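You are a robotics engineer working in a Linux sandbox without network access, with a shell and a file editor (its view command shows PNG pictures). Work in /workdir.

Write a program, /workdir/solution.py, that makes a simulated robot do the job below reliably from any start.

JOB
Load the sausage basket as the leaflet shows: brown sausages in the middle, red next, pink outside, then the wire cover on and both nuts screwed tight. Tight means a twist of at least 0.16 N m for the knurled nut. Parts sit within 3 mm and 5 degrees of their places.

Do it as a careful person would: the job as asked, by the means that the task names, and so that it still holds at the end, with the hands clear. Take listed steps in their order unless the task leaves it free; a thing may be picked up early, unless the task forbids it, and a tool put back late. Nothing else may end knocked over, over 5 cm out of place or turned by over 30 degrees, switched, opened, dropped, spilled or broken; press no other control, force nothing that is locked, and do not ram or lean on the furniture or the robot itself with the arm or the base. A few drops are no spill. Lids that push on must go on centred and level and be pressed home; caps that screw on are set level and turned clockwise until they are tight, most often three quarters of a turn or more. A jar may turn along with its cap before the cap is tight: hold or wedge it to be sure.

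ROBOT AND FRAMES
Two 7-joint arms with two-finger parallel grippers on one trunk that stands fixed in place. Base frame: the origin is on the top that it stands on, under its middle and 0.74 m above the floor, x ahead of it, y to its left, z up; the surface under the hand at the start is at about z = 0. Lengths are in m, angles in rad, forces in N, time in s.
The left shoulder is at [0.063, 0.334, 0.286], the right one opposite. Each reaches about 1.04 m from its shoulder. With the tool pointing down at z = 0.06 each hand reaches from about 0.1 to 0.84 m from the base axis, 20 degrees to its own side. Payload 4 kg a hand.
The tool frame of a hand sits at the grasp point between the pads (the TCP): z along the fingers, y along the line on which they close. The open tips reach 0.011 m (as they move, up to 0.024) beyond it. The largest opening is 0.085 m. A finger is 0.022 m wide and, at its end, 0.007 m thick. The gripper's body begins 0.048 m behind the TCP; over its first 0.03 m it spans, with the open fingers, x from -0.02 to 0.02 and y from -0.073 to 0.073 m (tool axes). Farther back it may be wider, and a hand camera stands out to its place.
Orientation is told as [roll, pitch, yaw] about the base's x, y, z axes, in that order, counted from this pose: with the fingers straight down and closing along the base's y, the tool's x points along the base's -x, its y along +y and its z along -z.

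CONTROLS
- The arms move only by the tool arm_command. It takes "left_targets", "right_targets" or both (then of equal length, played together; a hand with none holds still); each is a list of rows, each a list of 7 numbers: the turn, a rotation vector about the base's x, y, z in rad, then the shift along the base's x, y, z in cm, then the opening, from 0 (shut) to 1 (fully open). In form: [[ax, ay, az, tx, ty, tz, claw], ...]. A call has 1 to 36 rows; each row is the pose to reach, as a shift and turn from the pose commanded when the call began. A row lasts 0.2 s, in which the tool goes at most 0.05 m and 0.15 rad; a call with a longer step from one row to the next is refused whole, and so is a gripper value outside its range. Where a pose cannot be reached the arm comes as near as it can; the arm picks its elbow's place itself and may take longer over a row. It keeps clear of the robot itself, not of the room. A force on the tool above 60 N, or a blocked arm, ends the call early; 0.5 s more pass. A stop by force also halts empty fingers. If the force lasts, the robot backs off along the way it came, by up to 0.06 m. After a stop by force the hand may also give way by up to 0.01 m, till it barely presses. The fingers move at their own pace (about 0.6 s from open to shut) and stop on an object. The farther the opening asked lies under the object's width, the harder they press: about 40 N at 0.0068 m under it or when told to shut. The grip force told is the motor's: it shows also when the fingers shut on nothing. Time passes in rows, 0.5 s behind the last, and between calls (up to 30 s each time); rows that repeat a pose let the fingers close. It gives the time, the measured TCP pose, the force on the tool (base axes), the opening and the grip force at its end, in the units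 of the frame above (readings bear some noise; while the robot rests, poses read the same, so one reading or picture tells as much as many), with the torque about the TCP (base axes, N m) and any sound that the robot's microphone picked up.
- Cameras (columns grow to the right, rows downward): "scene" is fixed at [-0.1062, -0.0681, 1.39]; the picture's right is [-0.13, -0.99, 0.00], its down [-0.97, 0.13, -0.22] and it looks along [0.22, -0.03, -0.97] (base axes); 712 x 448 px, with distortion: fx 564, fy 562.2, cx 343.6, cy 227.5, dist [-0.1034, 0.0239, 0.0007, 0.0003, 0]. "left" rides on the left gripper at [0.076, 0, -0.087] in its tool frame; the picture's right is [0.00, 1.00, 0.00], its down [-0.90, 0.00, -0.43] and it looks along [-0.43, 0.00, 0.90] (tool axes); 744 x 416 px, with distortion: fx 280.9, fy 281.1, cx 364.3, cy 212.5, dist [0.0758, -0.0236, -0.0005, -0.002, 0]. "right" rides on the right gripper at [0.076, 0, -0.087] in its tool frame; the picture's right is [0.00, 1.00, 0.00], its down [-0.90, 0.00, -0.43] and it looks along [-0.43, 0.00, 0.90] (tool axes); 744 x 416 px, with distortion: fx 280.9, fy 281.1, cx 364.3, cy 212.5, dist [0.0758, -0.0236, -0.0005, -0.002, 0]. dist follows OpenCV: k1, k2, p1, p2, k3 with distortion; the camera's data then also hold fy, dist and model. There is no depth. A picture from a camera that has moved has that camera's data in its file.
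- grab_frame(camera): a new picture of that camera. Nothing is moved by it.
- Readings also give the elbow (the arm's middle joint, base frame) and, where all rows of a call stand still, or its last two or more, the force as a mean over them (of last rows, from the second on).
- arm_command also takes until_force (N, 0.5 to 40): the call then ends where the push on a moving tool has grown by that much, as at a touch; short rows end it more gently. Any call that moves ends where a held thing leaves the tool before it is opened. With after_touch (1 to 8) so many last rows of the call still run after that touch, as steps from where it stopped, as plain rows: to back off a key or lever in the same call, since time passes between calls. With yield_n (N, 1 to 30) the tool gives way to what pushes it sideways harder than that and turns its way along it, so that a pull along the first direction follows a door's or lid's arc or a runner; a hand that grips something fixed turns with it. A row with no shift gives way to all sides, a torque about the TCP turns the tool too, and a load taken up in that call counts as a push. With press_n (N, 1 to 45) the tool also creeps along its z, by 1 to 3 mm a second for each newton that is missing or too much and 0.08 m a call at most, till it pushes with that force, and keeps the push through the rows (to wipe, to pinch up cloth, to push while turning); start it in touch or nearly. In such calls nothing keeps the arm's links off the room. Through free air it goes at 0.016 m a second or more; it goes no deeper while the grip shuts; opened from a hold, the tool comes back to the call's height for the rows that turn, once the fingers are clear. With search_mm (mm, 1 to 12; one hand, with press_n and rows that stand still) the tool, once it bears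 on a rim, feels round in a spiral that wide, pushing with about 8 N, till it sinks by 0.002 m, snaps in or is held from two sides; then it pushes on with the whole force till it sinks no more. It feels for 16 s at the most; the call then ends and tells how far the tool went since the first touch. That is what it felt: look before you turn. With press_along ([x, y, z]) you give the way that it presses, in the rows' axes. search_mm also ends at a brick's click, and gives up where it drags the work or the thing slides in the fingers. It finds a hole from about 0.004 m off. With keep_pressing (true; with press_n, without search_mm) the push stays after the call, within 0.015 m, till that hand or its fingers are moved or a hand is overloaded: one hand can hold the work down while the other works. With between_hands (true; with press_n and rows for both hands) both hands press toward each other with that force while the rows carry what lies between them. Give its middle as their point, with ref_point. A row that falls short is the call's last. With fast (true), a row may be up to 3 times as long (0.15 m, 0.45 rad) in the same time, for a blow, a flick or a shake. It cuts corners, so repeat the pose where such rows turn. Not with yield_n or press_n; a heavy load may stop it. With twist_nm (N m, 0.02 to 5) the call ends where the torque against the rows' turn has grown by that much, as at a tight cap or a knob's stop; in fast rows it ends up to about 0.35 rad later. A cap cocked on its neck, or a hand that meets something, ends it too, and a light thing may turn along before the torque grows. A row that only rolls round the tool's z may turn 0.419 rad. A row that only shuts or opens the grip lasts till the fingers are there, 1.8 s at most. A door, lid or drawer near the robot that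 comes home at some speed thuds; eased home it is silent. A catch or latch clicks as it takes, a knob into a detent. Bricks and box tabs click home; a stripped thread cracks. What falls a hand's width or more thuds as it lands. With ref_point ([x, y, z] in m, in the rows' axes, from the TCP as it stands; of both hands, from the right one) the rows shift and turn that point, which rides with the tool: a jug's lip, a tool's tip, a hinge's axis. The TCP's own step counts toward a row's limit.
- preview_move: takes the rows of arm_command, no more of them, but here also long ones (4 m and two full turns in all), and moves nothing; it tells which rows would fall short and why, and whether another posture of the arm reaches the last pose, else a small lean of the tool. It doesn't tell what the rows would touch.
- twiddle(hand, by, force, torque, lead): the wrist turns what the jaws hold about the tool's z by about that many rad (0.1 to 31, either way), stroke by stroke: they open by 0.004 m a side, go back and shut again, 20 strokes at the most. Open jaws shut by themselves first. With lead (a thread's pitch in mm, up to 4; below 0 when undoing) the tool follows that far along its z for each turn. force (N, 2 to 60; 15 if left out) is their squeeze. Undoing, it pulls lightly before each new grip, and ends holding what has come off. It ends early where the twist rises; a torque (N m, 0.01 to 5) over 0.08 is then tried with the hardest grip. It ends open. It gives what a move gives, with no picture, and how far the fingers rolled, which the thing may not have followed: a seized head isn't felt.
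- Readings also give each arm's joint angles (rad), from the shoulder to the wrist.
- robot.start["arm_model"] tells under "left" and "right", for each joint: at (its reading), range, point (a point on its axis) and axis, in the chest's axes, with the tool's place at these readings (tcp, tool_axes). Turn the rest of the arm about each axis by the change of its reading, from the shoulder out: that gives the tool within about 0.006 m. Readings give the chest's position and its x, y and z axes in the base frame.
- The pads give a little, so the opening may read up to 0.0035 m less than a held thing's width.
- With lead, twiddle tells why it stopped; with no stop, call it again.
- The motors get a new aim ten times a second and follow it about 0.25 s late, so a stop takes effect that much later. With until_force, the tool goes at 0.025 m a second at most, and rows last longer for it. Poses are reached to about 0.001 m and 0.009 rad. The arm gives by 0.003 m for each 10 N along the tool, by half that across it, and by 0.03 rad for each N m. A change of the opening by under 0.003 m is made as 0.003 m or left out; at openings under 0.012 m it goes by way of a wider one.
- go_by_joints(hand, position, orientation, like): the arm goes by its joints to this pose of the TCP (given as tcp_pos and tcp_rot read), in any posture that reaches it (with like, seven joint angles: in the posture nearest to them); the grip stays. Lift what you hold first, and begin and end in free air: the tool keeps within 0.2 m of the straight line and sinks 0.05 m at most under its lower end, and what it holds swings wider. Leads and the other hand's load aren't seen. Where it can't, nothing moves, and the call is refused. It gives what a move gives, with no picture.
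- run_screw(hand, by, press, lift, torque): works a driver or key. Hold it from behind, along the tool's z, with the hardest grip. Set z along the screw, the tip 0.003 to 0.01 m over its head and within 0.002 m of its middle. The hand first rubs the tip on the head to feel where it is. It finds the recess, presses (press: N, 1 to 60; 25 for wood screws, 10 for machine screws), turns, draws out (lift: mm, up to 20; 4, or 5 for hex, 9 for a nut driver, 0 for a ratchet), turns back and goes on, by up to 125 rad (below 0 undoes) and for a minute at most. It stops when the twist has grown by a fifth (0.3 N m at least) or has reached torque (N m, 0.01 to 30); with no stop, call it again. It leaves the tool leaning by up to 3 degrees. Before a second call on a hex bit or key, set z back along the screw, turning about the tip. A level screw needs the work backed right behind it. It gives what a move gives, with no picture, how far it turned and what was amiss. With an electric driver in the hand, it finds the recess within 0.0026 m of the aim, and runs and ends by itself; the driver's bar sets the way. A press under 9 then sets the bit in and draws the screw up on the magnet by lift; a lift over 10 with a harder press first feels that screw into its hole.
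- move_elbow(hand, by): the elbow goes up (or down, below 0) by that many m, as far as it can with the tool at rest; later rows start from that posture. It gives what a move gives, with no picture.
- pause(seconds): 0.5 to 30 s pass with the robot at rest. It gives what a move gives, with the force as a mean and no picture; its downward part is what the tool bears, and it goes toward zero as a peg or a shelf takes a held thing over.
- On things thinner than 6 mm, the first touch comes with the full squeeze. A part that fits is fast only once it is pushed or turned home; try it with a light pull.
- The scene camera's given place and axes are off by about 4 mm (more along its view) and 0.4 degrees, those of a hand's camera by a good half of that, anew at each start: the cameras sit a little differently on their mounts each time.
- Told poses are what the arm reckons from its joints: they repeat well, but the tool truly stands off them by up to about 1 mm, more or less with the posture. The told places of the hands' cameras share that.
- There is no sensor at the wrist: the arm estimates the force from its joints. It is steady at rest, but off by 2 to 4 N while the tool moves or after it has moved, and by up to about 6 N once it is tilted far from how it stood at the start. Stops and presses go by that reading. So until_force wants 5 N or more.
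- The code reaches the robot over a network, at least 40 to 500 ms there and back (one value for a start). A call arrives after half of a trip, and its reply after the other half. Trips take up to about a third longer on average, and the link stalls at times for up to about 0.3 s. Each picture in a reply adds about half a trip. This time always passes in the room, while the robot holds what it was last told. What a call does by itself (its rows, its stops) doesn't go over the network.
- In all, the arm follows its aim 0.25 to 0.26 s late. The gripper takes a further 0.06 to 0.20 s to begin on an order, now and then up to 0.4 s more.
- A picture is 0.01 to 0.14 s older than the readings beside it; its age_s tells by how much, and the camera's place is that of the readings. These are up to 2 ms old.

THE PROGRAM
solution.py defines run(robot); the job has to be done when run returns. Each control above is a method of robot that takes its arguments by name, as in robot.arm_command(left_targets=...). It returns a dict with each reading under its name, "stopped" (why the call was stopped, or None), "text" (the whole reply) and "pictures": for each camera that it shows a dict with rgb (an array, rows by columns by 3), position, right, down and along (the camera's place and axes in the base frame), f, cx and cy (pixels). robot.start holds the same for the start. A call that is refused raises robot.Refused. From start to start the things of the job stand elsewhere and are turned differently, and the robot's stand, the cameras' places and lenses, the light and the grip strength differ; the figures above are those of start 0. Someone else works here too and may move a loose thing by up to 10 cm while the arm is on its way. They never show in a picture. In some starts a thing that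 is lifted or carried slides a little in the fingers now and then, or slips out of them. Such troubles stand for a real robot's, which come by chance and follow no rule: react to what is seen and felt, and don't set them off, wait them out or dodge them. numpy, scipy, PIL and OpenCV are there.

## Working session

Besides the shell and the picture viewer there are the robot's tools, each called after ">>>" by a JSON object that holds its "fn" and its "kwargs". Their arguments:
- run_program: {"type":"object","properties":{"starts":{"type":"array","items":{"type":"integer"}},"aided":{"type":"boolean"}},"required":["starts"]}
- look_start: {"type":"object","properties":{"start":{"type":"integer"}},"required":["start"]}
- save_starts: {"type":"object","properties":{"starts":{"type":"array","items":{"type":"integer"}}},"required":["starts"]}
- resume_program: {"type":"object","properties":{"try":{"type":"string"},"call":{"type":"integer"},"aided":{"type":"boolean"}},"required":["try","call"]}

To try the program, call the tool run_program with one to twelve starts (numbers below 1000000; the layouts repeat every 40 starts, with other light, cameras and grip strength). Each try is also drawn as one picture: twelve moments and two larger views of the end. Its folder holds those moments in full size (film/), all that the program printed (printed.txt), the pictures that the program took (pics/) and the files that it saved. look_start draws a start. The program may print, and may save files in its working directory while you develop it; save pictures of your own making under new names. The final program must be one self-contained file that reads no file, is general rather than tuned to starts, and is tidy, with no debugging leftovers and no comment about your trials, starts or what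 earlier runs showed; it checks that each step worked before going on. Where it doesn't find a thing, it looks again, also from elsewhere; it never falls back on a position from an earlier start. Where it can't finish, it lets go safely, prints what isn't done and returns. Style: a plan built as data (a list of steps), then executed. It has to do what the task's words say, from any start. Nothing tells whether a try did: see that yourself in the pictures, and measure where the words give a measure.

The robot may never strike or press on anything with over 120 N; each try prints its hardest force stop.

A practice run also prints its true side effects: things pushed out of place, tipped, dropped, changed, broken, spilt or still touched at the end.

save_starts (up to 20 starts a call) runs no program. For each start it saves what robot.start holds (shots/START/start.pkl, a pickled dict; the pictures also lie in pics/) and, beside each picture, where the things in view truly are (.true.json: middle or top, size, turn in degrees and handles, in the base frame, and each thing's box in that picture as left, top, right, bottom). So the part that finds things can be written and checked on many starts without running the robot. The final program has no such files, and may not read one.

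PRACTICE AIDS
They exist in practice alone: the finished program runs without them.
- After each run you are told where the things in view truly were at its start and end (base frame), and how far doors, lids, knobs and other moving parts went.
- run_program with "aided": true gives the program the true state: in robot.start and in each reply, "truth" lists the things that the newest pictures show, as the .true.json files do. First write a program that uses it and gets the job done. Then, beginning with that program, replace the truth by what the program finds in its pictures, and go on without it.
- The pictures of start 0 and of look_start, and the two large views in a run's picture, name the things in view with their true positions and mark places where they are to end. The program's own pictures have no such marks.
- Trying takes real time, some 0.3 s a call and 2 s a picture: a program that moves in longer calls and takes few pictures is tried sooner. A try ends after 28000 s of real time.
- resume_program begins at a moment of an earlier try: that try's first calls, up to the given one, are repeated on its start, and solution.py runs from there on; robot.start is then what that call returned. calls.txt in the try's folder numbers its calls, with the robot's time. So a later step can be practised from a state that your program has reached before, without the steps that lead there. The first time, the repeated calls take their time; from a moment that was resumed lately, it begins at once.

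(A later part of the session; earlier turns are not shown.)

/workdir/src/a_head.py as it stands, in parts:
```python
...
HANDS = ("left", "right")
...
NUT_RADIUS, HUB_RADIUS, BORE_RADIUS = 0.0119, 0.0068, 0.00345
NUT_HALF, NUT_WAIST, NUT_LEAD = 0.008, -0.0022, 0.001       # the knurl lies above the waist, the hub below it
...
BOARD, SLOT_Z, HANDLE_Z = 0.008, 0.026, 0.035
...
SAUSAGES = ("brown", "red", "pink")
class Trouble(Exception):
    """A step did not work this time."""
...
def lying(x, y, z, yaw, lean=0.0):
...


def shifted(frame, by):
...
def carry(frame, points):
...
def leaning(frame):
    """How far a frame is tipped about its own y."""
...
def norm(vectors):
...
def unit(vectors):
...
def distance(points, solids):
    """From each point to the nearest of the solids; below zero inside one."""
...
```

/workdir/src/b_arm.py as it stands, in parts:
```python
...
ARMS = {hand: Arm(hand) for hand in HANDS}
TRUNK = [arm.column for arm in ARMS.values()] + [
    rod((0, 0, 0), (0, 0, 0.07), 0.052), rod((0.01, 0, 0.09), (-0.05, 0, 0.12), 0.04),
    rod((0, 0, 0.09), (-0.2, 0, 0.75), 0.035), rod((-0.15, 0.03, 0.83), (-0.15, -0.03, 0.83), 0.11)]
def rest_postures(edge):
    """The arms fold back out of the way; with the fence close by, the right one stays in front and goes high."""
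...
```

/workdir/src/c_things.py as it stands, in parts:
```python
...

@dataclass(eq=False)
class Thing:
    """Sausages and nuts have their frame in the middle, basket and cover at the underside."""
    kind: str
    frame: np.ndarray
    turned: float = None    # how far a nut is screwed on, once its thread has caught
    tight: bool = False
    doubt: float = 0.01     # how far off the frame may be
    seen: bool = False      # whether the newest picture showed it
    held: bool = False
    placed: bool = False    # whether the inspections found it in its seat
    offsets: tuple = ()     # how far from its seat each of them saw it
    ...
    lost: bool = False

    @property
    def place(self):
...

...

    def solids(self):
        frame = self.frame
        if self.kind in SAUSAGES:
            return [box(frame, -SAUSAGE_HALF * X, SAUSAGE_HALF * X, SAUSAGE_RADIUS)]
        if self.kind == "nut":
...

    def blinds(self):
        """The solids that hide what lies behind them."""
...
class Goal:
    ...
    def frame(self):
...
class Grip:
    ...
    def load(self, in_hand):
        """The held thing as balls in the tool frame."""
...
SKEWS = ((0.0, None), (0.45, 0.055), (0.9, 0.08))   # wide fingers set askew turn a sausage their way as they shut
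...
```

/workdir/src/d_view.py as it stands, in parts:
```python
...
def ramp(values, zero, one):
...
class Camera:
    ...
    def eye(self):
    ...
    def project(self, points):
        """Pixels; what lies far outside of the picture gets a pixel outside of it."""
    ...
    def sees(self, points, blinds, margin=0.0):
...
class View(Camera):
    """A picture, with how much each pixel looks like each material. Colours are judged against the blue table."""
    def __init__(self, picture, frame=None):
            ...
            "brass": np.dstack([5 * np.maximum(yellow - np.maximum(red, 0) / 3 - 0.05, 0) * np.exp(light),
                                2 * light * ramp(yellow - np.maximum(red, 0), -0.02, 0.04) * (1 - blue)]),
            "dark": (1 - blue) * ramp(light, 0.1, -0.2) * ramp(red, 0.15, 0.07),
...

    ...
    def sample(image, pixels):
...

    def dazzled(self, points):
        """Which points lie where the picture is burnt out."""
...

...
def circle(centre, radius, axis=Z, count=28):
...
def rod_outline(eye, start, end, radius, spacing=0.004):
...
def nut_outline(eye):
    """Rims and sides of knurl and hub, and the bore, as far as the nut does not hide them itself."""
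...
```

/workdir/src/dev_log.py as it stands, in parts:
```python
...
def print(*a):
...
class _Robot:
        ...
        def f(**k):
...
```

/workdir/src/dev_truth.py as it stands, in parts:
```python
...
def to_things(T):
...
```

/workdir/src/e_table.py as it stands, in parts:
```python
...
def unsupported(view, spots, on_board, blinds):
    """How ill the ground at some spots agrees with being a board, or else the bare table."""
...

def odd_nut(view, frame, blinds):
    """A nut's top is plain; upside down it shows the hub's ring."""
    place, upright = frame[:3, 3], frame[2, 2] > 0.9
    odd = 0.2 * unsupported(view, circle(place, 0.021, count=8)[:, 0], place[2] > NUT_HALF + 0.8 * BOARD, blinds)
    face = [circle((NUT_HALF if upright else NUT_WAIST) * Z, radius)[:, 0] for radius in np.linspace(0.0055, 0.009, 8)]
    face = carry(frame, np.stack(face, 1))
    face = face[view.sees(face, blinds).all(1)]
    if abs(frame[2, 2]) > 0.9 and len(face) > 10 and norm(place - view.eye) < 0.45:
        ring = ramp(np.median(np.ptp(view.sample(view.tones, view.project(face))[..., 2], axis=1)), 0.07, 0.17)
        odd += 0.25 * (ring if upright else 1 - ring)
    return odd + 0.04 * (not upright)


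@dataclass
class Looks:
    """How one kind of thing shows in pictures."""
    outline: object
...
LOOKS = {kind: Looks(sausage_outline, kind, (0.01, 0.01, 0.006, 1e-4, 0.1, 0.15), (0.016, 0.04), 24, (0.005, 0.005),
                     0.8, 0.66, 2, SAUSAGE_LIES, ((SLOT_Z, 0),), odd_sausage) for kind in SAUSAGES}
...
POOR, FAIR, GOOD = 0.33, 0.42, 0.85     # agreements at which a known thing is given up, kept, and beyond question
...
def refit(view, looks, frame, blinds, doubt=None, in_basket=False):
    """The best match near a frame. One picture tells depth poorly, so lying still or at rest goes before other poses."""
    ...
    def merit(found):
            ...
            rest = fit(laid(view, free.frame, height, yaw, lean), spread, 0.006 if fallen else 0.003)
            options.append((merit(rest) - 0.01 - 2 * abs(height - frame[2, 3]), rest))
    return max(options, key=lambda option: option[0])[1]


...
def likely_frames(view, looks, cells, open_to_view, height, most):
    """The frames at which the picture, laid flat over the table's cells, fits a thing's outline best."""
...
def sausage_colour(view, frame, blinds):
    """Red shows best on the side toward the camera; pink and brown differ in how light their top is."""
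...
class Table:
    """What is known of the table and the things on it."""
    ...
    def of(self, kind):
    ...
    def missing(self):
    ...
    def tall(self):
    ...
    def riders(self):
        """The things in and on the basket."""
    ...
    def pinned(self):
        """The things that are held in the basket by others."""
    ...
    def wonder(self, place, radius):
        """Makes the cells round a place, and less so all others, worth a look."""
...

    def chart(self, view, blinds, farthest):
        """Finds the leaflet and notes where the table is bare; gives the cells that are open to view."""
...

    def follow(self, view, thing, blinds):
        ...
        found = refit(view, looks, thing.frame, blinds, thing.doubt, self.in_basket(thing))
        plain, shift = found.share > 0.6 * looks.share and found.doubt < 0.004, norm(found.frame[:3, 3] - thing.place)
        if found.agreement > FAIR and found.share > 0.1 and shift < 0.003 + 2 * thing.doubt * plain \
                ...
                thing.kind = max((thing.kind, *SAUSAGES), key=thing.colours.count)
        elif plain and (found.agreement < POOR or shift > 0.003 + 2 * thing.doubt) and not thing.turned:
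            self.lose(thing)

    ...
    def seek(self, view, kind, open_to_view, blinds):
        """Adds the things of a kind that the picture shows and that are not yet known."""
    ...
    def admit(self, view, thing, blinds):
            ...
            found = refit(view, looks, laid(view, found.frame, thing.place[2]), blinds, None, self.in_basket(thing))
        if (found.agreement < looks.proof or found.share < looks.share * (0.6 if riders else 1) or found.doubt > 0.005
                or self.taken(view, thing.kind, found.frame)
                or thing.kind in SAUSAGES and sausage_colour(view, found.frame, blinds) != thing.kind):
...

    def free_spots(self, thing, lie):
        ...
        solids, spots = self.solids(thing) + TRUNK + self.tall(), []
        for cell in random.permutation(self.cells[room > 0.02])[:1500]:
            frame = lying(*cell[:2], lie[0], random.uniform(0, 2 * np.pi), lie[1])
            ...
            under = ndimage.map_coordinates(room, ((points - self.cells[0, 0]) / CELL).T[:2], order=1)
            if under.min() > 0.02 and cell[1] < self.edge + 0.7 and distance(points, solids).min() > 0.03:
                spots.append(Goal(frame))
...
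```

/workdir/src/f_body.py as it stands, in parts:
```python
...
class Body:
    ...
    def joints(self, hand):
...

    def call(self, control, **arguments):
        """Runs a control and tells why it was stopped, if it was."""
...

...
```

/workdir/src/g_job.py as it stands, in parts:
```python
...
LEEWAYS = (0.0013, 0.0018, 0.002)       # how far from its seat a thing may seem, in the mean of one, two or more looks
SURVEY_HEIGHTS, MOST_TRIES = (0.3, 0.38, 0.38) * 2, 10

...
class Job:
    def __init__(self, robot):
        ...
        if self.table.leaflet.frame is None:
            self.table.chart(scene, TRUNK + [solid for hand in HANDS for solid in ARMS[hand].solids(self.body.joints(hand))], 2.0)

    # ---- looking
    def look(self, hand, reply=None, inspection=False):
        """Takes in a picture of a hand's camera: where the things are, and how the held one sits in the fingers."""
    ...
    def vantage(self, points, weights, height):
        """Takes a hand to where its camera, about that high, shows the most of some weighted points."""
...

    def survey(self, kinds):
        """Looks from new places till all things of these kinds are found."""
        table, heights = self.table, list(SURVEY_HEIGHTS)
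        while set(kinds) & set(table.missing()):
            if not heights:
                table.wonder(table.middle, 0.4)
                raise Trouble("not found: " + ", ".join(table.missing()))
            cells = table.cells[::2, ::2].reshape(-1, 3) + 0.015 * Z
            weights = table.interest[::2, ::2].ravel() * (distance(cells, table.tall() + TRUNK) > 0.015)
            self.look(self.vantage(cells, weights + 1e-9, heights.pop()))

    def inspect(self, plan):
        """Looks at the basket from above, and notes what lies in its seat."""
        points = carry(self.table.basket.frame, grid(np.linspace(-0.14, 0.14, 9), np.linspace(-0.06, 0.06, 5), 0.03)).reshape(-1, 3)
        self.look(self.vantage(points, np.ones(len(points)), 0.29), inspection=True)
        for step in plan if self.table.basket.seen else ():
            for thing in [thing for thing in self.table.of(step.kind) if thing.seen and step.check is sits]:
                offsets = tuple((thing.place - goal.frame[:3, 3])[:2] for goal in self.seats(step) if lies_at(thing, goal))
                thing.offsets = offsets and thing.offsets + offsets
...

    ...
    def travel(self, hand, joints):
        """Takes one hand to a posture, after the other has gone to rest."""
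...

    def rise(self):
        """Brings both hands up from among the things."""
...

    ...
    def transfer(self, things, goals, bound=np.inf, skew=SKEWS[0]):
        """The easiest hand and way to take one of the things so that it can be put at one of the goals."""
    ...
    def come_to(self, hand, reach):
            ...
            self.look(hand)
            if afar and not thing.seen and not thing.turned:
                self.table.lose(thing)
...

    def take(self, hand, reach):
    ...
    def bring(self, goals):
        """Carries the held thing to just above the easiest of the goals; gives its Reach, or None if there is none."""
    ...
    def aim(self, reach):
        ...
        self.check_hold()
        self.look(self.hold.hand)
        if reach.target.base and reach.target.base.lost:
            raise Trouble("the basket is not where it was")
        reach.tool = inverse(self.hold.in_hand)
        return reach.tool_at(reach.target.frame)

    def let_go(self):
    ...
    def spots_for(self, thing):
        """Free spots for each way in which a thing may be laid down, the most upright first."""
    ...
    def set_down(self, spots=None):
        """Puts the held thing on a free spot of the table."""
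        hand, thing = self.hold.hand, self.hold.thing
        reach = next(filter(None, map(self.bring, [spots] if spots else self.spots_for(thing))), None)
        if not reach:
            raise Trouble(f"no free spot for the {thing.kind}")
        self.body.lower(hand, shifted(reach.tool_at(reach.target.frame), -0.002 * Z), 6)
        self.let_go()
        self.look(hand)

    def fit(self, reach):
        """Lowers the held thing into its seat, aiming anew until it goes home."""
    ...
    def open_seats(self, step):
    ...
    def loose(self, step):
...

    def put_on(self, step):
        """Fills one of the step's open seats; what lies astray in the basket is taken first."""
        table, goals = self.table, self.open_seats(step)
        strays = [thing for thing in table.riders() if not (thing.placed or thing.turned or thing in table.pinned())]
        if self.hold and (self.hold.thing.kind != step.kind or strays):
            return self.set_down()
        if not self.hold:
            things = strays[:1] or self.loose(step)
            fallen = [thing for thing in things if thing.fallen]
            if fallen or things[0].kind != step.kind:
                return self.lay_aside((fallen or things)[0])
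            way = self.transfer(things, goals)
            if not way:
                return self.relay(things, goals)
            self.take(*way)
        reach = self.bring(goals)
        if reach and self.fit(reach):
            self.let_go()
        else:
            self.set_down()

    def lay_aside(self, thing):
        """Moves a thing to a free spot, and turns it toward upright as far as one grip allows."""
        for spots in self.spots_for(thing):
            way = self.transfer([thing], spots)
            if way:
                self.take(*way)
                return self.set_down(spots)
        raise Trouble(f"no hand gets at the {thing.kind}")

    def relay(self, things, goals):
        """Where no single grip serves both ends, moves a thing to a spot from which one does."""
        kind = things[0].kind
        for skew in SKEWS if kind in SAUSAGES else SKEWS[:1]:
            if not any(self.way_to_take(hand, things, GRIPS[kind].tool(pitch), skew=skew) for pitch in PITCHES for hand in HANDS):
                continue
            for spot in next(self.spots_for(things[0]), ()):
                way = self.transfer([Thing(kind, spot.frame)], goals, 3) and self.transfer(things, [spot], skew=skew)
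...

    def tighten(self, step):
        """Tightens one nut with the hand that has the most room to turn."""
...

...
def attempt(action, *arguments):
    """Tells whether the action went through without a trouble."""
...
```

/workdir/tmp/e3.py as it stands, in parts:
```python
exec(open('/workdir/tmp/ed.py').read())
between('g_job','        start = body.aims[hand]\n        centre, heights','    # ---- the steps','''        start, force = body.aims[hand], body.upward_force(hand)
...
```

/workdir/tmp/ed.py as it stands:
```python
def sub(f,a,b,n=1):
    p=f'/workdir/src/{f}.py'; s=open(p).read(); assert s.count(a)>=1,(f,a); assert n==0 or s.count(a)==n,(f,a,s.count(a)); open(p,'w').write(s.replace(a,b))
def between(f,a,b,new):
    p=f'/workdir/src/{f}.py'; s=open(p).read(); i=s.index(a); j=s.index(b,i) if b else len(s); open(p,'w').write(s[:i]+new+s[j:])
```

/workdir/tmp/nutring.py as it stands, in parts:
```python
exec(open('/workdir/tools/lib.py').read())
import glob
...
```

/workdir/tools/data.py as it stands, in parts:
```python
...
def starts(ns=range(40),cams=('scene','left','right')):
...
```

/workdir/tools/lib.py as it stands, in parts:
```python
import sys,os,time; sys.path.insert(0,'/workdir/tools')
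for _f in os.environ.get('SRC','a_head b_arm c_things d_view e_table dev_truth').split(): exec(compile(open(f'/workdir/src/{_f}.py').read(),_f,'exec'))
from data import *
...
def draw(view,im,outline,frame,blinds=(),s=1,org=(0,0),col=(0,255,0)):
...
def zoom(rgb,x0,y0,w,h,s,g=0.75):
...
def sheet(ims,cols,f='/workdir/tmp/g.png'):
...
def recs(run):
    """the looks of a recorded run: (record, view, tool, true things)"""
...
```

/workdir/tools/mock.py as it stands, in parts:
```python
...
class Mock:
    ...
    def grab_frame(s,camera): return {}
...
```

```bash
cd /workdir; export OMP_NUM_THREADS=1; for s in 0 13; do grep -v "look\|withdraw" runs/029_start$s/log.txt | sed 's/array//g' | cut -c1-230; echo; done
cat > tmp/nutv.py <<'E'
exec(open('/workdir/tools/lib.py').read())
ims=[]; L=LOOKS['nut']
for run in sys.argv[1:]:
  for r in recs(run):
    v=None; things=to_things(r['truth'])[0]
    for t in things:
        if t.kind=='nut' and t.place[2]<0.025 and 10<t.tilt<170:
            v=v or r['view'](); d=norm(t.place-v.eye)
            if d<0.5 and v.sees(t.place[None],r['bl'])[0]:
                m=refit(v,L,lying(*(t.place+(.002,-.001,0))[:2],.01,0),r['bl'])
                p=v.project(t.place[None])[0].astype(int); w=int(.022*281/d); s=150/(2*w); im=zoom(r['picture']['rgb'],*(p-w),2*w,2*w,s,0.8); im=cv2.resize(im,(150,150)); im2=im.copy(); draw(v,im2,nut_outline,m.frame,r['bl'],s,p-w)
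                cv2.putText(im,f"{r['i']} d{d:.2f} t{t.tilt:.0f}",(2,14),0,0.45,(255,0,0),1); cv2.putText(im2,f"a{m.agreement:.2f} l{np.degrees(leaning(m.frame)):.0f} z{(m.frame[2,3]-t.place[2])*1000:.0f}",(2,14),0,0.45,(255,0,0),1); ims+=[im,im2]
print(len(ims)); sheet(ims[:56],8)
E
python tmp/nutv.py 029_start0 029_start13
```

```text
  lower short 0.0
take right nut open 0.0248 F 39.9 cost 0.5 pitch 0.72
== taken known [(([ 418.6, -340.6,    8. ]), 0), (([390.9, 117.5,   8. ]), 0)] true [(([391., 118.,   8.]), 0), (([ 418., -340.,    8.]), 0)]
PRINT set_down nut
  held a 0.41 s 1.0 [0.3 0.  0. ] -0.0
   stop arm_command stopped in row 11 (right hand): the force on the tool changed by as mu
  lower short 2.8
== laid (0.0119, 1.5707963267948966) known [(([ 418.6, -340.6,    8. ]), 0), (([ 342.3, -265.6,   12.7]), -90)] true [(([ 343., -265.,   13.]), 90), (([ 418., -340.,    8.]), 0)]
== far known [(([ 417.4, -340.1,    7.9]), 0), (([ 341.7, -265.4,   11.8]), 90)] true [(([ 343., -265.,   13.]), 90), (([ 418., -340.,    8.]), 0)]
== far known [(([ 416.4, -340.5,    7.9]), 0), (([ 341.5, -265.2,   11.8]), 90)] true [(([ 343., -265.,   13.]), 90), (([ 418., -340.,    8.]), 0)]
PRINT no way
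PRINT the nut is not where it was
PRINT the nut is not where it was
  lower short -0.1
take left nut open 0.024 F 39.8 cost 0.3 pitch -0.7
== taken known [(([ 419. , -340.6,    7.9]), 0), (([ 343.6, -266.1,   12. ]), 90)] true [(([ 343., -265.,   13.]), 90), (([ 418., -340.,    8.]), 0)]
PRINT set_down nut
  held a 0.6 s 1.0 [ 0.  -0.  -0.3] 3.9
  LOSE cover [ 415.9 -137.6    0.2]
   stop arm_command stopped in row 11 (left hand): the force on the tool changed by as muc
  lower short 2.9
== laid (0.0104, 0.85) known [(([ 419. , -340.6,    7.9]), 0), (([391.6,  41.2,  10.5]), 49)] true [(([392.,  42.,  10.]), 42), (([ 418., -340.,    8.]), 0)]
== far known [(([ 419. , -340.6,    7.9]), 0), (([391.4,  41.2,  10.5]), 49)] true [(([392.,  42.,  10.]), 42), (([ 418., -340.,    8.]), 0)]
== far known [(([ 419. , -340.6,    7.9]), 0), (([390.5,  40.9,  10.4]), 49)] true [(([392.,  42.,  10.]), 42), (([ 418., -340.,    8.]), 0)]
  lower short -0.2
take left nut open 0.0245 F 39.8 cost 0.2 pitch 0.64
== taken known [(([ 419. , -340.6,    7.9]), 0), (([391.9,  42.4,  10.7]), 49)] true [(([392.,  42.,  10.]), 42), (([ 418., -340.,    8.]), 0)]
PRINT set_down nut
  held a 0.94 s 1.0 [ 0.5 -0.2 -0.1] -0.0
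   stop arm_command stopped in row 11 (left hand): the force on the tool changed by as muc
  lower short 2.7
== laid (0.008, 0) known [(([ 419. , -340.6,    7.9]), 0), (([480.9,  76.6,   8.7]), 0)] true [(([481.,  76.,   8.]), 0), (([ 418., -340.,    8.]), 0)]
== far known [(([ 419. , -340.6,    7.9]), 0), (([481. ,  77.2,   8.7]), 0)] true [(([481.,  76.,   8.]), 0), (([ 418., -340.,    8.]), 0)]
== far known [(([ 419. , -340.6,    7.9]), 0), (([481.3,  77.4,   8.7]), 0)] true [(([481.,  76.,   8.]), 0), (([ 418., -340.,    8.]), 0)]

  lower short -0.1
take right nut open 0.0248 F 31.1 cost 0.6 pitch 0.72
== taken known [(([ 424., -737.,    8.]), 0), (([ 456.7, -214.9,    7.8]), 0)] true [(([ 457., -216.,    8.]), 0), (([ 424., -737.,    8.]), 0)]
PRINT set_down nut
  held a 0.74 s 1.0 [-0.  0.  0.] 0.0
  LOSE pink [ 411.7 -216.7   11.6]
   stop arm_command stopped in row 11 (right hand): the force on the tool changed by as mu
  lower short 2.2
== laid (0.0119, 1.5707963267948966) known [(([ 393.9, -317.5,   12.2]), -90), (([ 456.7, -214.9,    7.8]), 0)] true [(([ 457., -216.,    8.]), 0), (([ 394., -318.,   12.]), 90)]
== far known [(([ 393.5, -316.6,   12.2]), -90), (([ 456.1, -215.4,    7.8]), 0)] true [(([ 457., -216.,    8.]), 0), (([ 394., -318.,   12.]), 90)]
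== far known [(([ 394.3, -318.1,   12.2]), -90), (([ 456.9, -215.3,    7.7]), 0)] true [(([ 457., -216.,    8.]), 0), (([ 394., -318.,   12.]), 90)]
PRINT the nut is not where it was
PRINT the nut is not where it was
  lower short -0.6
take right nut open 0.024 F 30.8 cost 0.5 pitch -0.7
== taken known [(([ 393.9, -317.8,   12.1]), 89), (([ 456.9, -215.1,    7.8]), 0)] true [(([ 457., -216.,    8.]), 0), (([ 394., -318.,   12.]), 90)]
PRINT set_down nut
  held a 0.79 s 1.0 [ 0.1 -0.  -0.3] -0.0
  lower short 2.6
== laid (0.008, 0) known [(([ 243.1, -640.3,    8.5]), 0), (([ 456.9, -215.1,    7.8]), 0)] true [(([ 457., -216.,    8.]), 0), (([ 240., -640.,    8.]), 0)]
== far known [(([ 240.9, -640.5,    8.5]), 0), (([ 456.9, -215.1,    7.8]), 0)] true [(([ 457., -216.,    8.]), 0), (([ 240., -640.,    8.]), 0)]
== far known [(([ 241. , -640.5,    8.5]), 0), (([ 456.9, -215.1,    7.8]), 0)] true [(([ 457., -216.,    8.]), 0), (([ 240., -640.,    8.]), 0)]
   stop arm_command stopped in row 10 (right hand): the force on the tool changed by as mu
  lower short 3.2
take right nut open 0.024 F 31.5 cost 0.2 pitch -0.15
== taken known [(([ 241.6, -640. ,    8.5]), 0), (([ 456.9, -215.1,    7.8]), 0)] true [(([ 457., -216.,    8.]), 0), (([ 240., -640.,    8.]), 0)]
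PRINT set_down nut
  held a 0.86 s 1.0 [ 0.  -0.1 -0.2] -0.0
   stop arm_command stopped in row 11 (right hand): the force on the tool changed by as mu
  lower short 3.4
== laid (0.0104, 0.85) known [(([ 472.2, -292.2,    7.9]), 0), (([ 456.4, -215.2,    7.8]), 0)] true [(([ 457., -216.,    8.]), 0), (([ 472., -293.,    8.]), 0)]
== far known [(([ 472.1, -292.5,    7.8]), 0), (([ 456.2, -215.8,    7.8]), 0)] true [(([ 457., -216.,    8.]), 0), (([ 472., -293.,    8.]), 0)]
== far known [(([ 472.9, -291.8,    7.8]), 0), (([ 457.1, -214.7,    7.8]), 0)] true [(([ 457., -216.,    8.]), 0), (([ 472., -293.,    8.]), 0)]
  lower short -0.4
take right nut open 0.0245 F 31.0 cost 0.0 pitch -0.0
== taken known [(([ 471.9, -292.3,    7.8]), 0), (([ 456.1, -215.6,    7.8]), 0)] true [(([ 457., -216.,    8.]), 0), (([ 472., -293.,    8.]), 0)]
PRINT set_down nut
  held a 0.88 s 1.0 [ 0.2 -0.1  0.2] -0.0
   stop arm_command stopped in row 11 (right hand): the force on the tool changed by as mu
  lower short 2.0
== laid (0.008, 0) known [(([ 480.1, -299.7,    8. ]), 0), (([ 456.1, -215.3,    7.7]), 0)] true [(([ 457., -216.,    8.]), 0), (([ 480., -301.,    8.]), 0)]
== far known [(([ 479.9, -299.8,    8. ]), 0), (([ 456.1, -215.3,    7.7]), 0)] true [(([ 457., -216.,    8.]), 0), (([ 480., -301.,    8.]), 0)]
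== far known [(([ 480.5, -300.1,    7.9]), 0), (([ 456.1, -215.1,    7.7]), 0)] true [(([ 457., -216.,    8.]), 0), (([ 480., -301.,    8.]), 0)]

40
```

View /workdir/tmp/g.png

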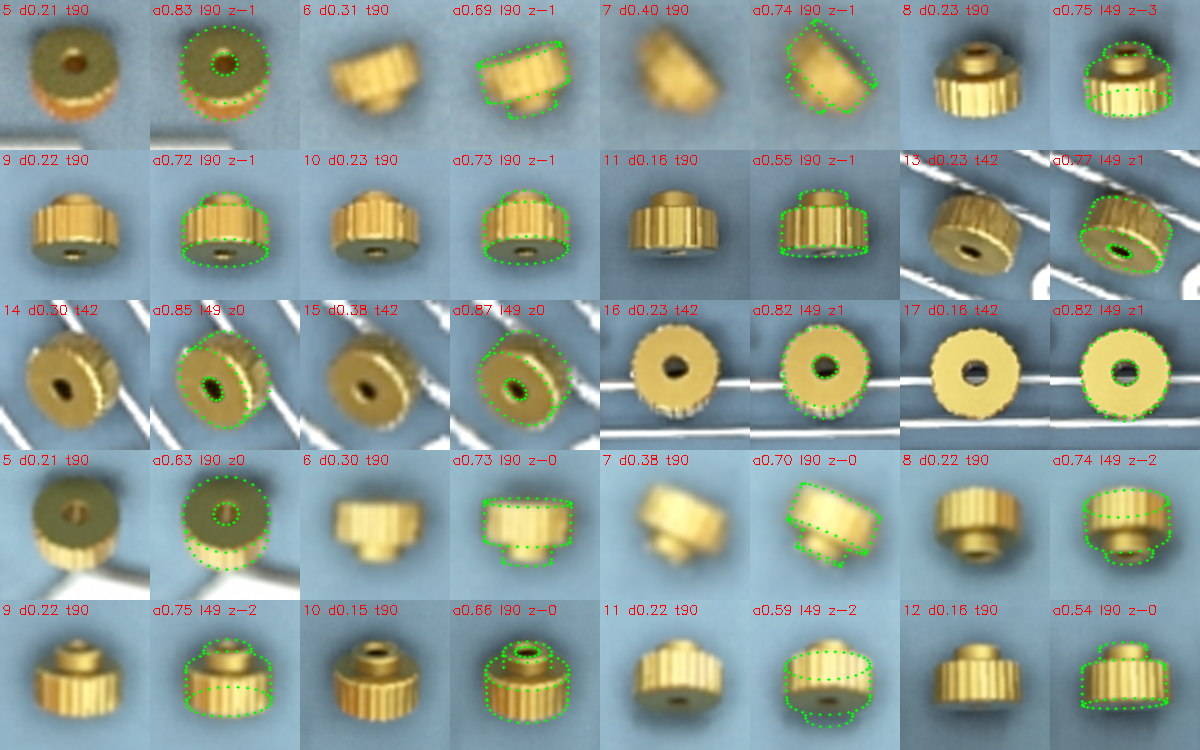

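```bash
cd /workdir; export OMP_NUM_THREADS=1; cat > tmp/nutset.py <<'E'
exec(open('/workdir/tools/lib.py').read())
import glob
out=[]
for run in sys.argv[2:]:
  for r in recs(run):
    v=None; things=to_things(r['truth'])[0]
    for t in things:
        if t.kind=='nut' and t.place[2]<0.025:
            v=v or r['view'](); d=norm(t.place-v.eye); bl=r['bl']+[s for u in things if u is not t for s in u.blinds()]
            if d<0.5 and v.sees(t.place[None],bl)[0] and (t.tilt>10 or r['i']%3==0):
                out.append((f"{run[:3]}.{run[9:]}:{r['i']}",r['picture'],v.frame,bl,t.place,t.tilt))
pickle.dump(out,open(sys.argv[1],'wb')); print(len(out))
E
python tmp/nutset.py tmp/nuts.pkl 029_start0 029_start13 028_start36 028_start29 028_start2 027_start4
cat > tmp/nutev.py <<'E'
exec(open('/workdir/tools/lib.py').read())
ims=[]; L=LOOKS['nut']; S={}
for name,pic,fr,bl,place,tilt in pickle.load(open(sys.argv[1],'rb')):
    v=View(pic,fr); d=norm(place-v.eye); m=refit(v,L,lying(*(place+(.002,-.001,0))[:2],.01,0),bl)
    if m.share<0.7: continue
    l=abs(np.degrees(leaning(m.frame))); bad=abs(l-tilt)>20 or abs(m.frame[2,3]-place[2])>0.004; S.setdefault(int(round(tilt/45)*45),[]).append((m.agreement,bad))
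    if bad or 10<tilt<170:
        p=v.project(place[None])[0].astype(int); w=int(.022*281/d); s=150/(2*w); im=zoom(pic['rgb'],*(p-w),2*w,2*w,s,0.8); im=cv2.resize(im,(150,150)); draw(v,im,nut_outline,m.frame,bl,s,p-w)
        cv2.putText(im,f"{name} t{tilt:.0f}",(2,14),0,0.42,(255,0,0),1); cv2.putText(im,f"a{m.agreement:.2f} l{l:.0f} z{(m.frame[2,3]-place[2])*1000:.0f} d{d:.2f}",(2,144),0,0.42,(255,0,0),1); ims+=[im]
for k,a in S.items(): a=np.array(a); print(k,len(a),'bad',a[:,1].sum(),'agreement',np.percentile(a[:,0],[0,10,50,90]))
sheet(ims[:40],8)
E
python tmp/nutev.py tmp/nuts.pkl
python - <<'E'
exec(open('/workdir/tmp/ed.py').read())
between('d_view','def nut_outline(eye):','def cover_outline','''def nut_outline(eye):
    """The rims and the bore that the nut does not hide itself; from the side, where its ridges mislead, the bare silhouette."""
    up = unit(eye)[2]
    parts = [circle(NUT_HALF * Z, NUT_RADIUS), circle(NUT_WAIST * Z, NUT_RADIUS)]
    parts += [circle(-NUT_HALF * Z, HUB_RADIUS, count=16)] * int(up < 0.4)
    parts += [rod_outline(eye, NUT_WAIST * Z, NUT_HALF * Z, NUT_RADIUS, 0.003)] * int(abs(up) < 0.8)
    parts += [rod_outline(eye, -NUT_HALF * Z, NUT_WAIST * Z, HUB_RADIUS, 0.003)] * int(abs(up) < 0.4)
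    line = np.vstack(parts)
    steps = np.arange(-0.015 if -0.8 < up < 0.6 else 0.001, 0.016, 0.002)
    sights = line[:, 0] + 0.0002 * line[:, 2] + unit(eye - line[:, 0]) * steps[:, None, None]
    inside = norm(sights[..., :2]) < np.where(sights[..., 2] > NUT_WAIST, NUT_RADIUS, HUB_RADIUS)
    bore = [circle(np.sign(up) * NUT_HALF * Z, -BORE_RADIUS, count=14)] * int(abs(up) > 0.4)
    return np.vstack([line[~(inside & (abs(sights[..., 2]) < NUT_HALF)).any(0)], *bore])


''')
E
python tmp/nutev.py tmp/nuts.pkl
python - <<'E'
exec(open('/workdir/tmp/ed.py').read())
sub('d_view','''2 * light * ramp(yellow - np.maximum(red, 0), -0.02, 0.04) * (1 - blue)]),''','''2 * light * ramp(yellow - np.maximum(red, 0), -0.02, 0.04) * (1 - blue),
                                ramp(yellow - np.maximum(red, 0), -0.05, 0.15)]),''')
E
python tmp/nutev.py tmp/nuts.pkl
```

```text
104
0 60 bad 0.0 agreement [0.8  0.84 0.9  0.94]
90 15 bad 4.0 agreement [0.54 0.56 0.72 0.75]
45 5 bad 0.0 agreement [0.77 0.79 0.82 0.86]
180 19 bad 1.0 agreement [0.68 0.73 0.79 0.82]
0 60 bad 0.0 agreement [0.8  0.84 0.9  0.94]
90 15 bad 4.0 agreement [0.56 0.59 0.79 0.84]
45 5 bad 0.0 agreement [0.82 0.82 0.85 0.87]
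180 19 bad 6.0 agreement [0.68 0.75 0.79 0.82]
0 60 bad 0.0 agreement [0.81 0.85 0.9  0.94]
90 15 bad 4.0 agreement [0.6  0.63 0.83 0.86]
45 5 bad 0.0 agreement [0.82 0.82 0.85 0.86]
180 19 bad 5.0 agreement [0.67 0.75 0.79 0.82]
```

View /workdir/tmp/g.png

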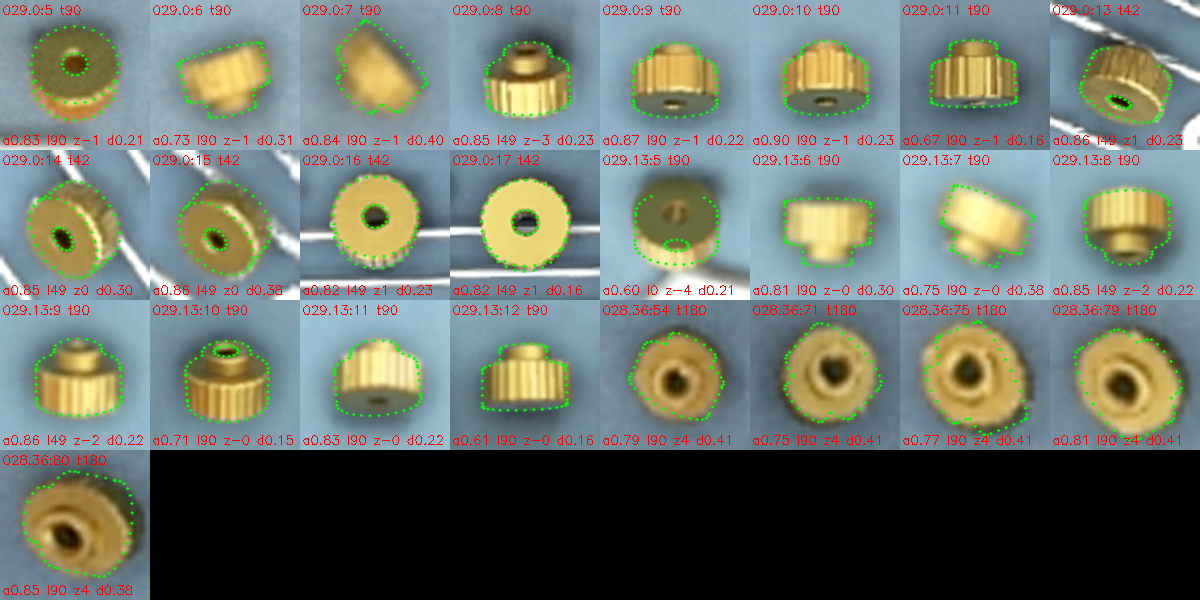

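```bash
cd /workdir; export OMP_NUM_THREADS=1; python - <<'E'
exec(open('/workdir/tmp/ed.py').read())
between('e_table','def odd_nut(','@dataclass\nclass Looks:','''def odd_nut(view, frame, blinds):
    """The bore is dark in the face that shows. A nut's top is plain; upside down it shows the hub's ring."""
    place, upright, up = frame[:3, 3], frame[2, 2] > 0.9, unit(view.eye - frame[:3, 3]) @ frame[:3, 2]
    odd = 0.2 * unsupported(view, circle(place, 0.021, count=8)[:, 0], place[2] > NUT_HALF + 0.8 * BOARD, blinds)
    bore, *beside = view.light(carry(frame, np.outer((0, 0.0052, -0.0052), Y) + np.sign(up) * NUT_HALF * Z))
    odd += 0.15 * (ramp(np.mean(beside) - bore, 0.3, 0.05) if abs(up) > 0.15 else 0.6)
    face = [circle((NUT_HALF if upright else NUT_WAIST) * Z, radius)[:, 0] for radius in np.linspace(0.0055, 0.009, 8)]
    face = carry(frame, np.stack(face, 1))
    face = face[view.sees(face, blinds).all(1)]
    if abs(frame[2, 2]) > 0.9 and len(face) > 10 and norm(place - view.eye) < 0.45:
        ring = ramp(np.median(np.ptp(view.light(face), axis=1)), 0.07, 0.17)
        odd += 0.25 * (ring if upright else 1 - ring)
    return odd + 0.04 * (not upright)


''')
sub('d_view','''    def dazzled(self''','''    def light(self, points):
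        return self.sample(self.tones, self.project(points))[..., 2]

    def dazzled(self''')
sub('e_table','''            options.append((merit(rest) - 0.01 - 2 * abs(height - frame[2, 3]), rest))''','''            tipped = bool(doubt) and abs(rest.frame[2, 2] - frame[2, 2]) > 0.2
            options.append((merit(rest) - 0.01 - 2 * abs(height - frame[2, 3]) - 0.08 * tipped, rest))''')
E
python tmp/nutev.py tmp/nuts.pkl
```

```text
0 60 bad 0.0 agreement [0.81 0.85 0.9  0.94]
90 15 bad 2.0 agreement [0.6  0.63 0.81 0.86]
45 5 bad 0.0 agreement [0.82 0.82 0.85 0.86]
180 19 bad 2.0 agreement [0.67 0.73 0.79 0.82]
```

View /workdir/tmp/g.png

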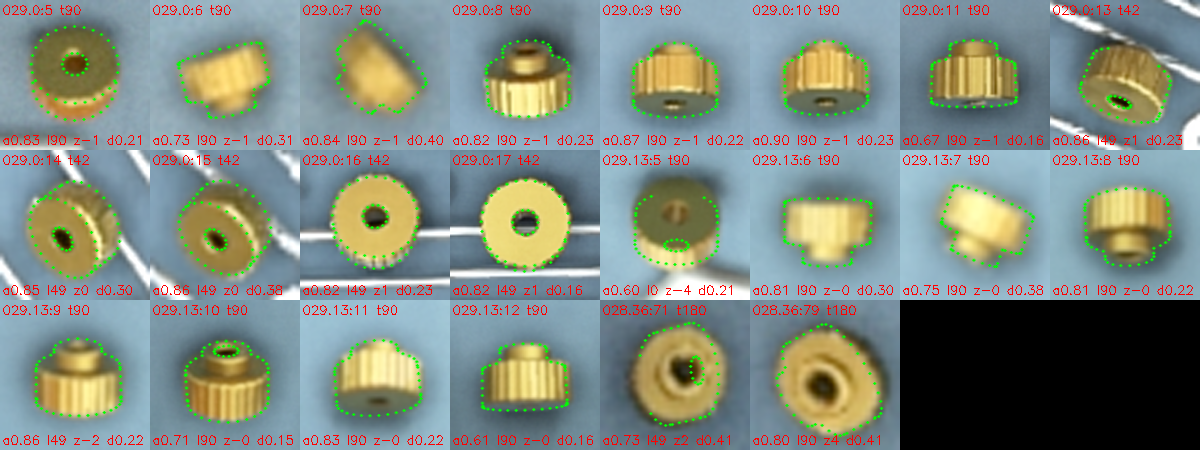

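```bash
cd /workdir; export OMP_NUM_THREADS=1; python - <<'E'
exec(open('/workdir/tmp/ed.py').read())
between('g_job','    def put_on(','    def tighten(','''    def put_on(self, step):
        """Fills one of the step's open seats; what lies astray in the basket or has fallen over is seen to first."""
        table, goals = self.table, self.open_seats(step)
        strays = [thing for thing in table.riders() if not (thing.placed or thing.turned or thing in table.pinned())]
        if self.hold and (self.hold.thing.kind != step.kind or strays):
            return self.set_down()
        if not self.hold:
            things = (strays + [thing for thing in self.loose(step) if thing.fallen])[:1] or self.loose(step)
            goals = goals if things[0].kind == step.kind else []
            way = goals and not things[0].fallen and self.transfer(things, goals)
            if not way:
                return self.relay(things, goals)
            self.take(*way)
        reach = self.bring(goals)
        if reach and self.fit(reach):
            self.let_go()
        else:
            self.set_down()

    def relay(self, things, goals):
        """Moves a thing to a free spot, as upright as one grip allows, and best to one from which the goals are in reach."""
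        kind = things[0].kind
        attempt(self.survey, LOOKS)
        for skew, spots in itertools.product(SKEWS if kind in SAUSAGES else SKEWS[:1], self.spots_for(things[0])):
            way = self.transfer(things, spots, skew=skew)
            if not way:
                continue
            for spot in spots if goals else ():
                better = self.transfer([Thing(kind, spot.frame)], goals, 3) and self.transfer(things, [spot], skew=skew)
                if better:
                    way, spots = better, [spot]
                    break
            self.take(*way)
            return self.set_down(spots)
        raise Trouble(f"no hand gets at the {kind}")

''')
sub('g_job','''        hand, thing = self.hold.hand, self.hold.thing
        reach = next(''','''        hand, thing = self.hold.hand, self.hold.thing
        if not spots:
            attempt(self.survey, LOOKS)
            if not self.hold:
                raise Trouble(f"the {thing.kind} is gone from the fingers")
        reach = next(''')
sub('g_job','''        self.look(self.hold.hand)
        if reach.target.base and reach.target.base.lost:
            raise Trouble("the basket is not where it was")
''','''        base, known = reach.target.base, list(self.table.things)
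        self.look(self.hold.hand)
        if base.lost if base else known != self.table.things:
            raise Trouble("things at the goal are not where they were")
''')
sub('e_table','''for cell in random.permutation(self.cells[room > 0.02])[:1500]:''','''for cell in random.permutation(self.cells[room > 0.03])[:1500]:''')
sub('e_table','if under.min() > 0.02 and','if under.min() > 0.03 and')
# glare
sub('c_things','''    held: bool = False
''','''    dazzled: bool = False   # whether that picture was burnt out there
    held: bool = False
''')
sub('e_table','''        plain, shift = found.share''','''        thing.dazzled = view.dazzled(thing.place[None])[0]
        plain, shift = found.share''')
sub('e_table','''> 0.003 + 2 * thing.doubt) and not thing.turned:''','''> 0.003 + 2 * thing.doubt) and not (thing.turned or thing.dazzled):''')
sub('g_job','if afar and not thing.seen and not thing.turned:','if afar and not (thing.seen or thing.turned or thing.dazzled):')
sub('e_table','or found.doubt > 0.005\n','or found.doubt > 0.005 * max(view.eye[2], 1)\n')
sub('e_table','''    def chart(self''','''    def overlook(self, scene, blinds):
        """Seeks missing sausages in the scene camera's picture, which is first lined up with the basket."""
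        blinds = blinds + self.tall()
        for basket in self.of("basket"):
            found = refit(scene, LOOKS["basket"], basket.frame, blinds + self.blinds(basket))
            if found.agreement > FAIR and found.share > 0.3:
                scene.frame = shifted(scene.frame, basket.place - found.frame[:3, 3])
        for kind in SAUSAGES:
            self.seek(scene, kind, scene.sees(self.cells + 0.015 * Z, blinds), blinds)

    def chart(self''')
between('g_job','    def survey(','    def inspect(','''    def survey(self, kinds):
        """Looks from new places till all things of these kinds are found; the later looks include the scene camera's."""
        table = self.table
        cells = table.cells[::2, ::2].reshape(-1, 3) + 0.015 * Z
        for count, height in enumerate(SURVEY_HEIGHTS):
            if count >= 3 and set(kinds) & set(table.missing()) & set(SAUSAGES):
                if count == 3:
                    self.rest()
                table.overlook(View(self.robot.grab_frame(camera="scene")["pictures"]["scene"]), self.robot_solids())
            if not set(kinds) & set(table.missing()):
                return
            weights = table.interest[::2, ::2].ravel() * (distance(cells, table.tall() + TRUNK) > 0.015)
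            self.look(self.vantage(cells, weights + 1e-9, height))
        if set(kinds) & set(table.missing()):
            table.wonder(table.middle, 0.4)
            raise Trouble("not found: " + ", ".join(table.missing()))

''')
sub('g_job','SURVEY_HEIGHTS, MOST_TRIES = (0.3, 0.38, 0.38) * 2, 10','SURVEY_HEIGHTS, MOST_TRIES = (0.38, 0.38, 0.3) * 2, 15')
sub('g_job','''            self.table.chart(scene, TRUNK + [solid for hand in HANDS for solid in ARMS[hand].solids(self.body.joints(hand))], 2.0)
''','''            self.table.chart(scene, self.body.solids(), 2.0)
''')
sub('g_job','self.robot_solids()','self.body.solids()')
sub('f_body','''    def call(self''','''    def solids(self):
        return TRUNK + [solid for hand in HANDS for solid in ARMS[hand].solids(self.joints(hand))]

    def call(self''')
sub('g_job','''            self.set_down()
        for hand in HANDS:
            self.travel(hand, self.rests[hand])
''','''            self.set_down()
        self.rest()
''')
sub('g_job','''    def rise(self):''','''    def rest(self):
        for hand in HANDS:
            self.travel(hand, self.rests[hand])

    def rise(self):''')
E
cat > tmp/scn.py <<'E'
exec(open('/workdir/tools/lib.py').read())
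# scene fallback: are the sausages found in the start's scene picture, and what do the resting arms hide?
for n in range(int(sys.argv[1]),40,2):
    st=pickle.load(open(f'/workdir/shots/{n}/start.pkl','rb')); r=next(starts([n],('scene',))); v=View(r['picture']); T=Table(v); truth,leaf=to_things(r['truth'])
    leaf=[l for l in leaf if l[1,3]<T.edge+0.8]; T.leaflet.frame=leaf[0] if leaf else None
    T.things=[t for t in truth if t.kind not in SAUSAGES]; bl=TRUNK+[s for h in HANDS for s in ARMS[h].solids(np.array(st[h+'_joint angles']))]
    T.overlook(v,bl); R=rest_postures(T.edge); rb=TRUNK+[s for h in HANDS for s in ARMS[h].solids(R[h])]
    out=[]
    for t in truth:
        if t.kind in SAUSAGES:
            P=carry(t.frame,np.outer(np.linspace(-.05,.05,5),X)); f=[u for u in T.of(t.kind) if norm(u.place-t.place)<0.03]
            out.append(t.kind[0]+(f'{norm(f[0].place-t.place)*1000:.0f}' if f else '-' if v.sees(P,bl).all() else 'h')+('' if v.sees(P,rb).all() else '(R)'))
    false=[u.kind for u in T.things if u.kind in SAUSAGES and not any(t.kind==u.kind and norm(u.place-t.place)<0.03 for t in truth)]
    print(n,round(T.edge,2),*out,false or '')
E
python tmp/scn.py 0 > tmp/r1.txt & python tmp/scn.py 1 > tmp/r2.txt; wait; paste tmp/r1.txt tmp/r2.txt | column -t -s $'\t'
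```

```text
bash: column: command not found
```

```bash
cd /workdir; paste tmp/r1.txt tmp/r2.txt
```

```text
0 -0.48 p3 rh(R) b2 bh(R) rh(R) ph(R) 	1 -0.52 p2 r2 b2 b2(R) r2(R) ph(R) 
2 -0.38 p1 r7(R) b1 bh(R) rh(R) ph(R) 	3 -0.44 p- rh(R) b1 bh(R) rh(R) ph(R) 
4 -0.78 p8 r9(R) b6(R) bh rh p9 	5 -0.41 p- r9 b22(R) bh(R) rh(R) ph(R) 
6 -0.43 p- r10 b3 b3(R) rh(R) p4(R) 	7 -0.43 p1 r2 b1 bh rh ph(R) 
8 -0.63 ph(R) rh(R) bh(R) b-(R) r-(R) p-(R) 	9 -0.62 p-(R) r6(R) b2(R) b- r4 p- 
10 -0.42 ph(R) rh(R) bh(R) bh(R) rh(R) ph(R) 	11 -0.54 p8 r2 b2 b5(R) rh(R) p4 
12 -0.43 p7 rh(R) b- b7 r- ph(R) 	13 -0.82 p2(R) r3(R) b3(R) bh(R) rh ph(R) 
14 -0.42 p4 r4 b5 b2 rh p3 	15 -0.74 p-(R) r3(R) b3(R) bh rh p- 
16 -0.43 p-(R) r-(R) b6(R) b5(R) rh(R) ph(R) 	17 -0.43 p6 r6 b6 bh(R) rh(R) ph(R) 
18 -0.42 p2 r1 b2 b- r3 p3 	19 -0.72 p1 r2 b2 bh rh(R) 
20 -0.42 ph r5 b6 b5(R) rh p3(R) 	21 -0.43 ph r3(R) bh bh rh p1 
22 -0.37 p6 r6 b3 b4 r3 p2 	23 -0.63 ph r2 b2 bh rh(R) ph(R) 
24 -0.43 p2 r6 b2 bh rh ph 	25 -0.92 ph r2 b3 b4 r3 p5 
26 -0.42 p7 r1 b1 b4 r4 p3 	27 -0.63 p2 rh(R) b2 b1 rh(R) ph(R) 
28 -0.42 p1 rh(R) b2 b3(R) r3(R) ph(R) 	29 -0.81 p-(R) r1(R) b2(R) bh(R) rh ph(R) ['brown']
30 -0.83 ph bh b3 r2 p4 	31 -0.38 p5 r4 b4 b2 r1 p1 
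32 -0.43 p- r3 b4 b3(R) r3(R) p9(R) 	33 -0.48 p6 r10 b3 bh rh ph(R) 
34 -0.42 p- r5 b4 b21 rh p2 	35 -0.83 p2 r7 b2 b-(R) rh(R) ph(R) 
36 -0.69 p2(R) r1(R) b2(R) b1 r1 p- 	37 -0.63 ph rh(R) b3 bh(R) rh(R) ph(R) 
38 -0.43 p3 r3 b1 b2 r2 p- 	39 -0.52 ph r9 bh(R) bh(R) rh(R) ph(R) 
```

```bash
cd /workdir; export OMP_NUM_THREADS=1; cat > tmp/scn2.py <<'E'
exec(open('/workdir/tools/lib.py').read())
ims=[]
for n in (3,5,6,9,12,15,16,29,32,34,36,38,13,2):
    st=pickle.load(open(f'/workdir/shots/{n}/start.pkl','rb')); r=next(starts([n],('scene',))); v=View(r['picture']); T=Table(v); truth,leaf=to_things(r['truth'])
    bl=TRUNK+[s for h in HANDS for s in ARMS[h].solids(np.array(st[h+'_joint angles']))]
    for t in truth:
        if t.kind=='pink' and v.sees(carry(t.frame,np.outer(np.linspace(-.05,.05,5),X)),bl).all():
            c=likely_frames(v,LOOKS['pink'],T.cells,v.sees(T.cells+0.015*Z,bl),0.016,30); k=[i for i,f in enumerate(c) if norm((f[:3,3]-t.place)[:2])<0.025]
            m=refit(v,LOOKS['pink'],c[k[0]] if k else t.frame,bl); print(n,round(t.place[2]*1000),f'a{m.agreement:.2f} s{m.share:.2f} d{m.doubt*1000:.1f}',sausage_colour(v,m.frame,bl),k,len(c))
            p=v.project(t.place[None])[0].astype(int); w=36; im=cv2.resize(zoom(r['picture']['rgb'],*(p-w),2*w,2*w,1,1),(144,144)); cv2.putText(im,str(n),(2,14),0,0.5,(255,0,0),1)
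            mat=(np.clip(v.materials['pink'][...,0],0,1)*255).astype(np.uint8); ims+=[im,cv2.resize(zoom(np.dstack([mat]*3),*(p-w),2*w,2*w,1,1),(144,144))]
sheet(ims[:40],8)
E
python tmp/scn2.py
```

```text
3 20 a0.92 s1.00 d5.4 pink [3] 30
5 12 a0.94 s1.00 d5.2 pink [0] 25
6 20 a0.84 s1.00 d6.3 pink [15] 30
6 12 a0.98 s1.00 d5.8 pink [1] 30
9 12 a0.93 s1.00 d6.8 pink [1] 30
9 20 a0.90 s1.00 d5.6 pink [23] 30
15 20 a0.91 s1.00 d6.1 pink [19] 30
15 20 a0.92 s1.00 d6.3 pink [26] 30
16 20 a0.74 s1.00 d5.2 pink [18] 30
29 20 a0.79 s1.00 d4.6 pink [16] 30
32 20 a0.93 s1.00 d4.8 pink [] 30
32 20 a0.91 s0.99 d4.5 pink [4] 30
34 20 a0.90 s1.00 d4.6 pink [21] 30
34 20 a0.92 s1.00 d4.8 pink [6] 30
36 20 a0.90 s1.00 d5.2 pink [4] 30
36 20 a0.89 s1.00 d4.4 pink [24] 30
38 20 a0.89 s1.00 d4.6 pink [3] 30
38 20 a0.84 s1.00 d4.7 pink [16] 30
13 12 a0.97 s1.00 d4.6 pink [1] 30
2 17 a0.93 s1.00 d5.1 pink [1] 30
```

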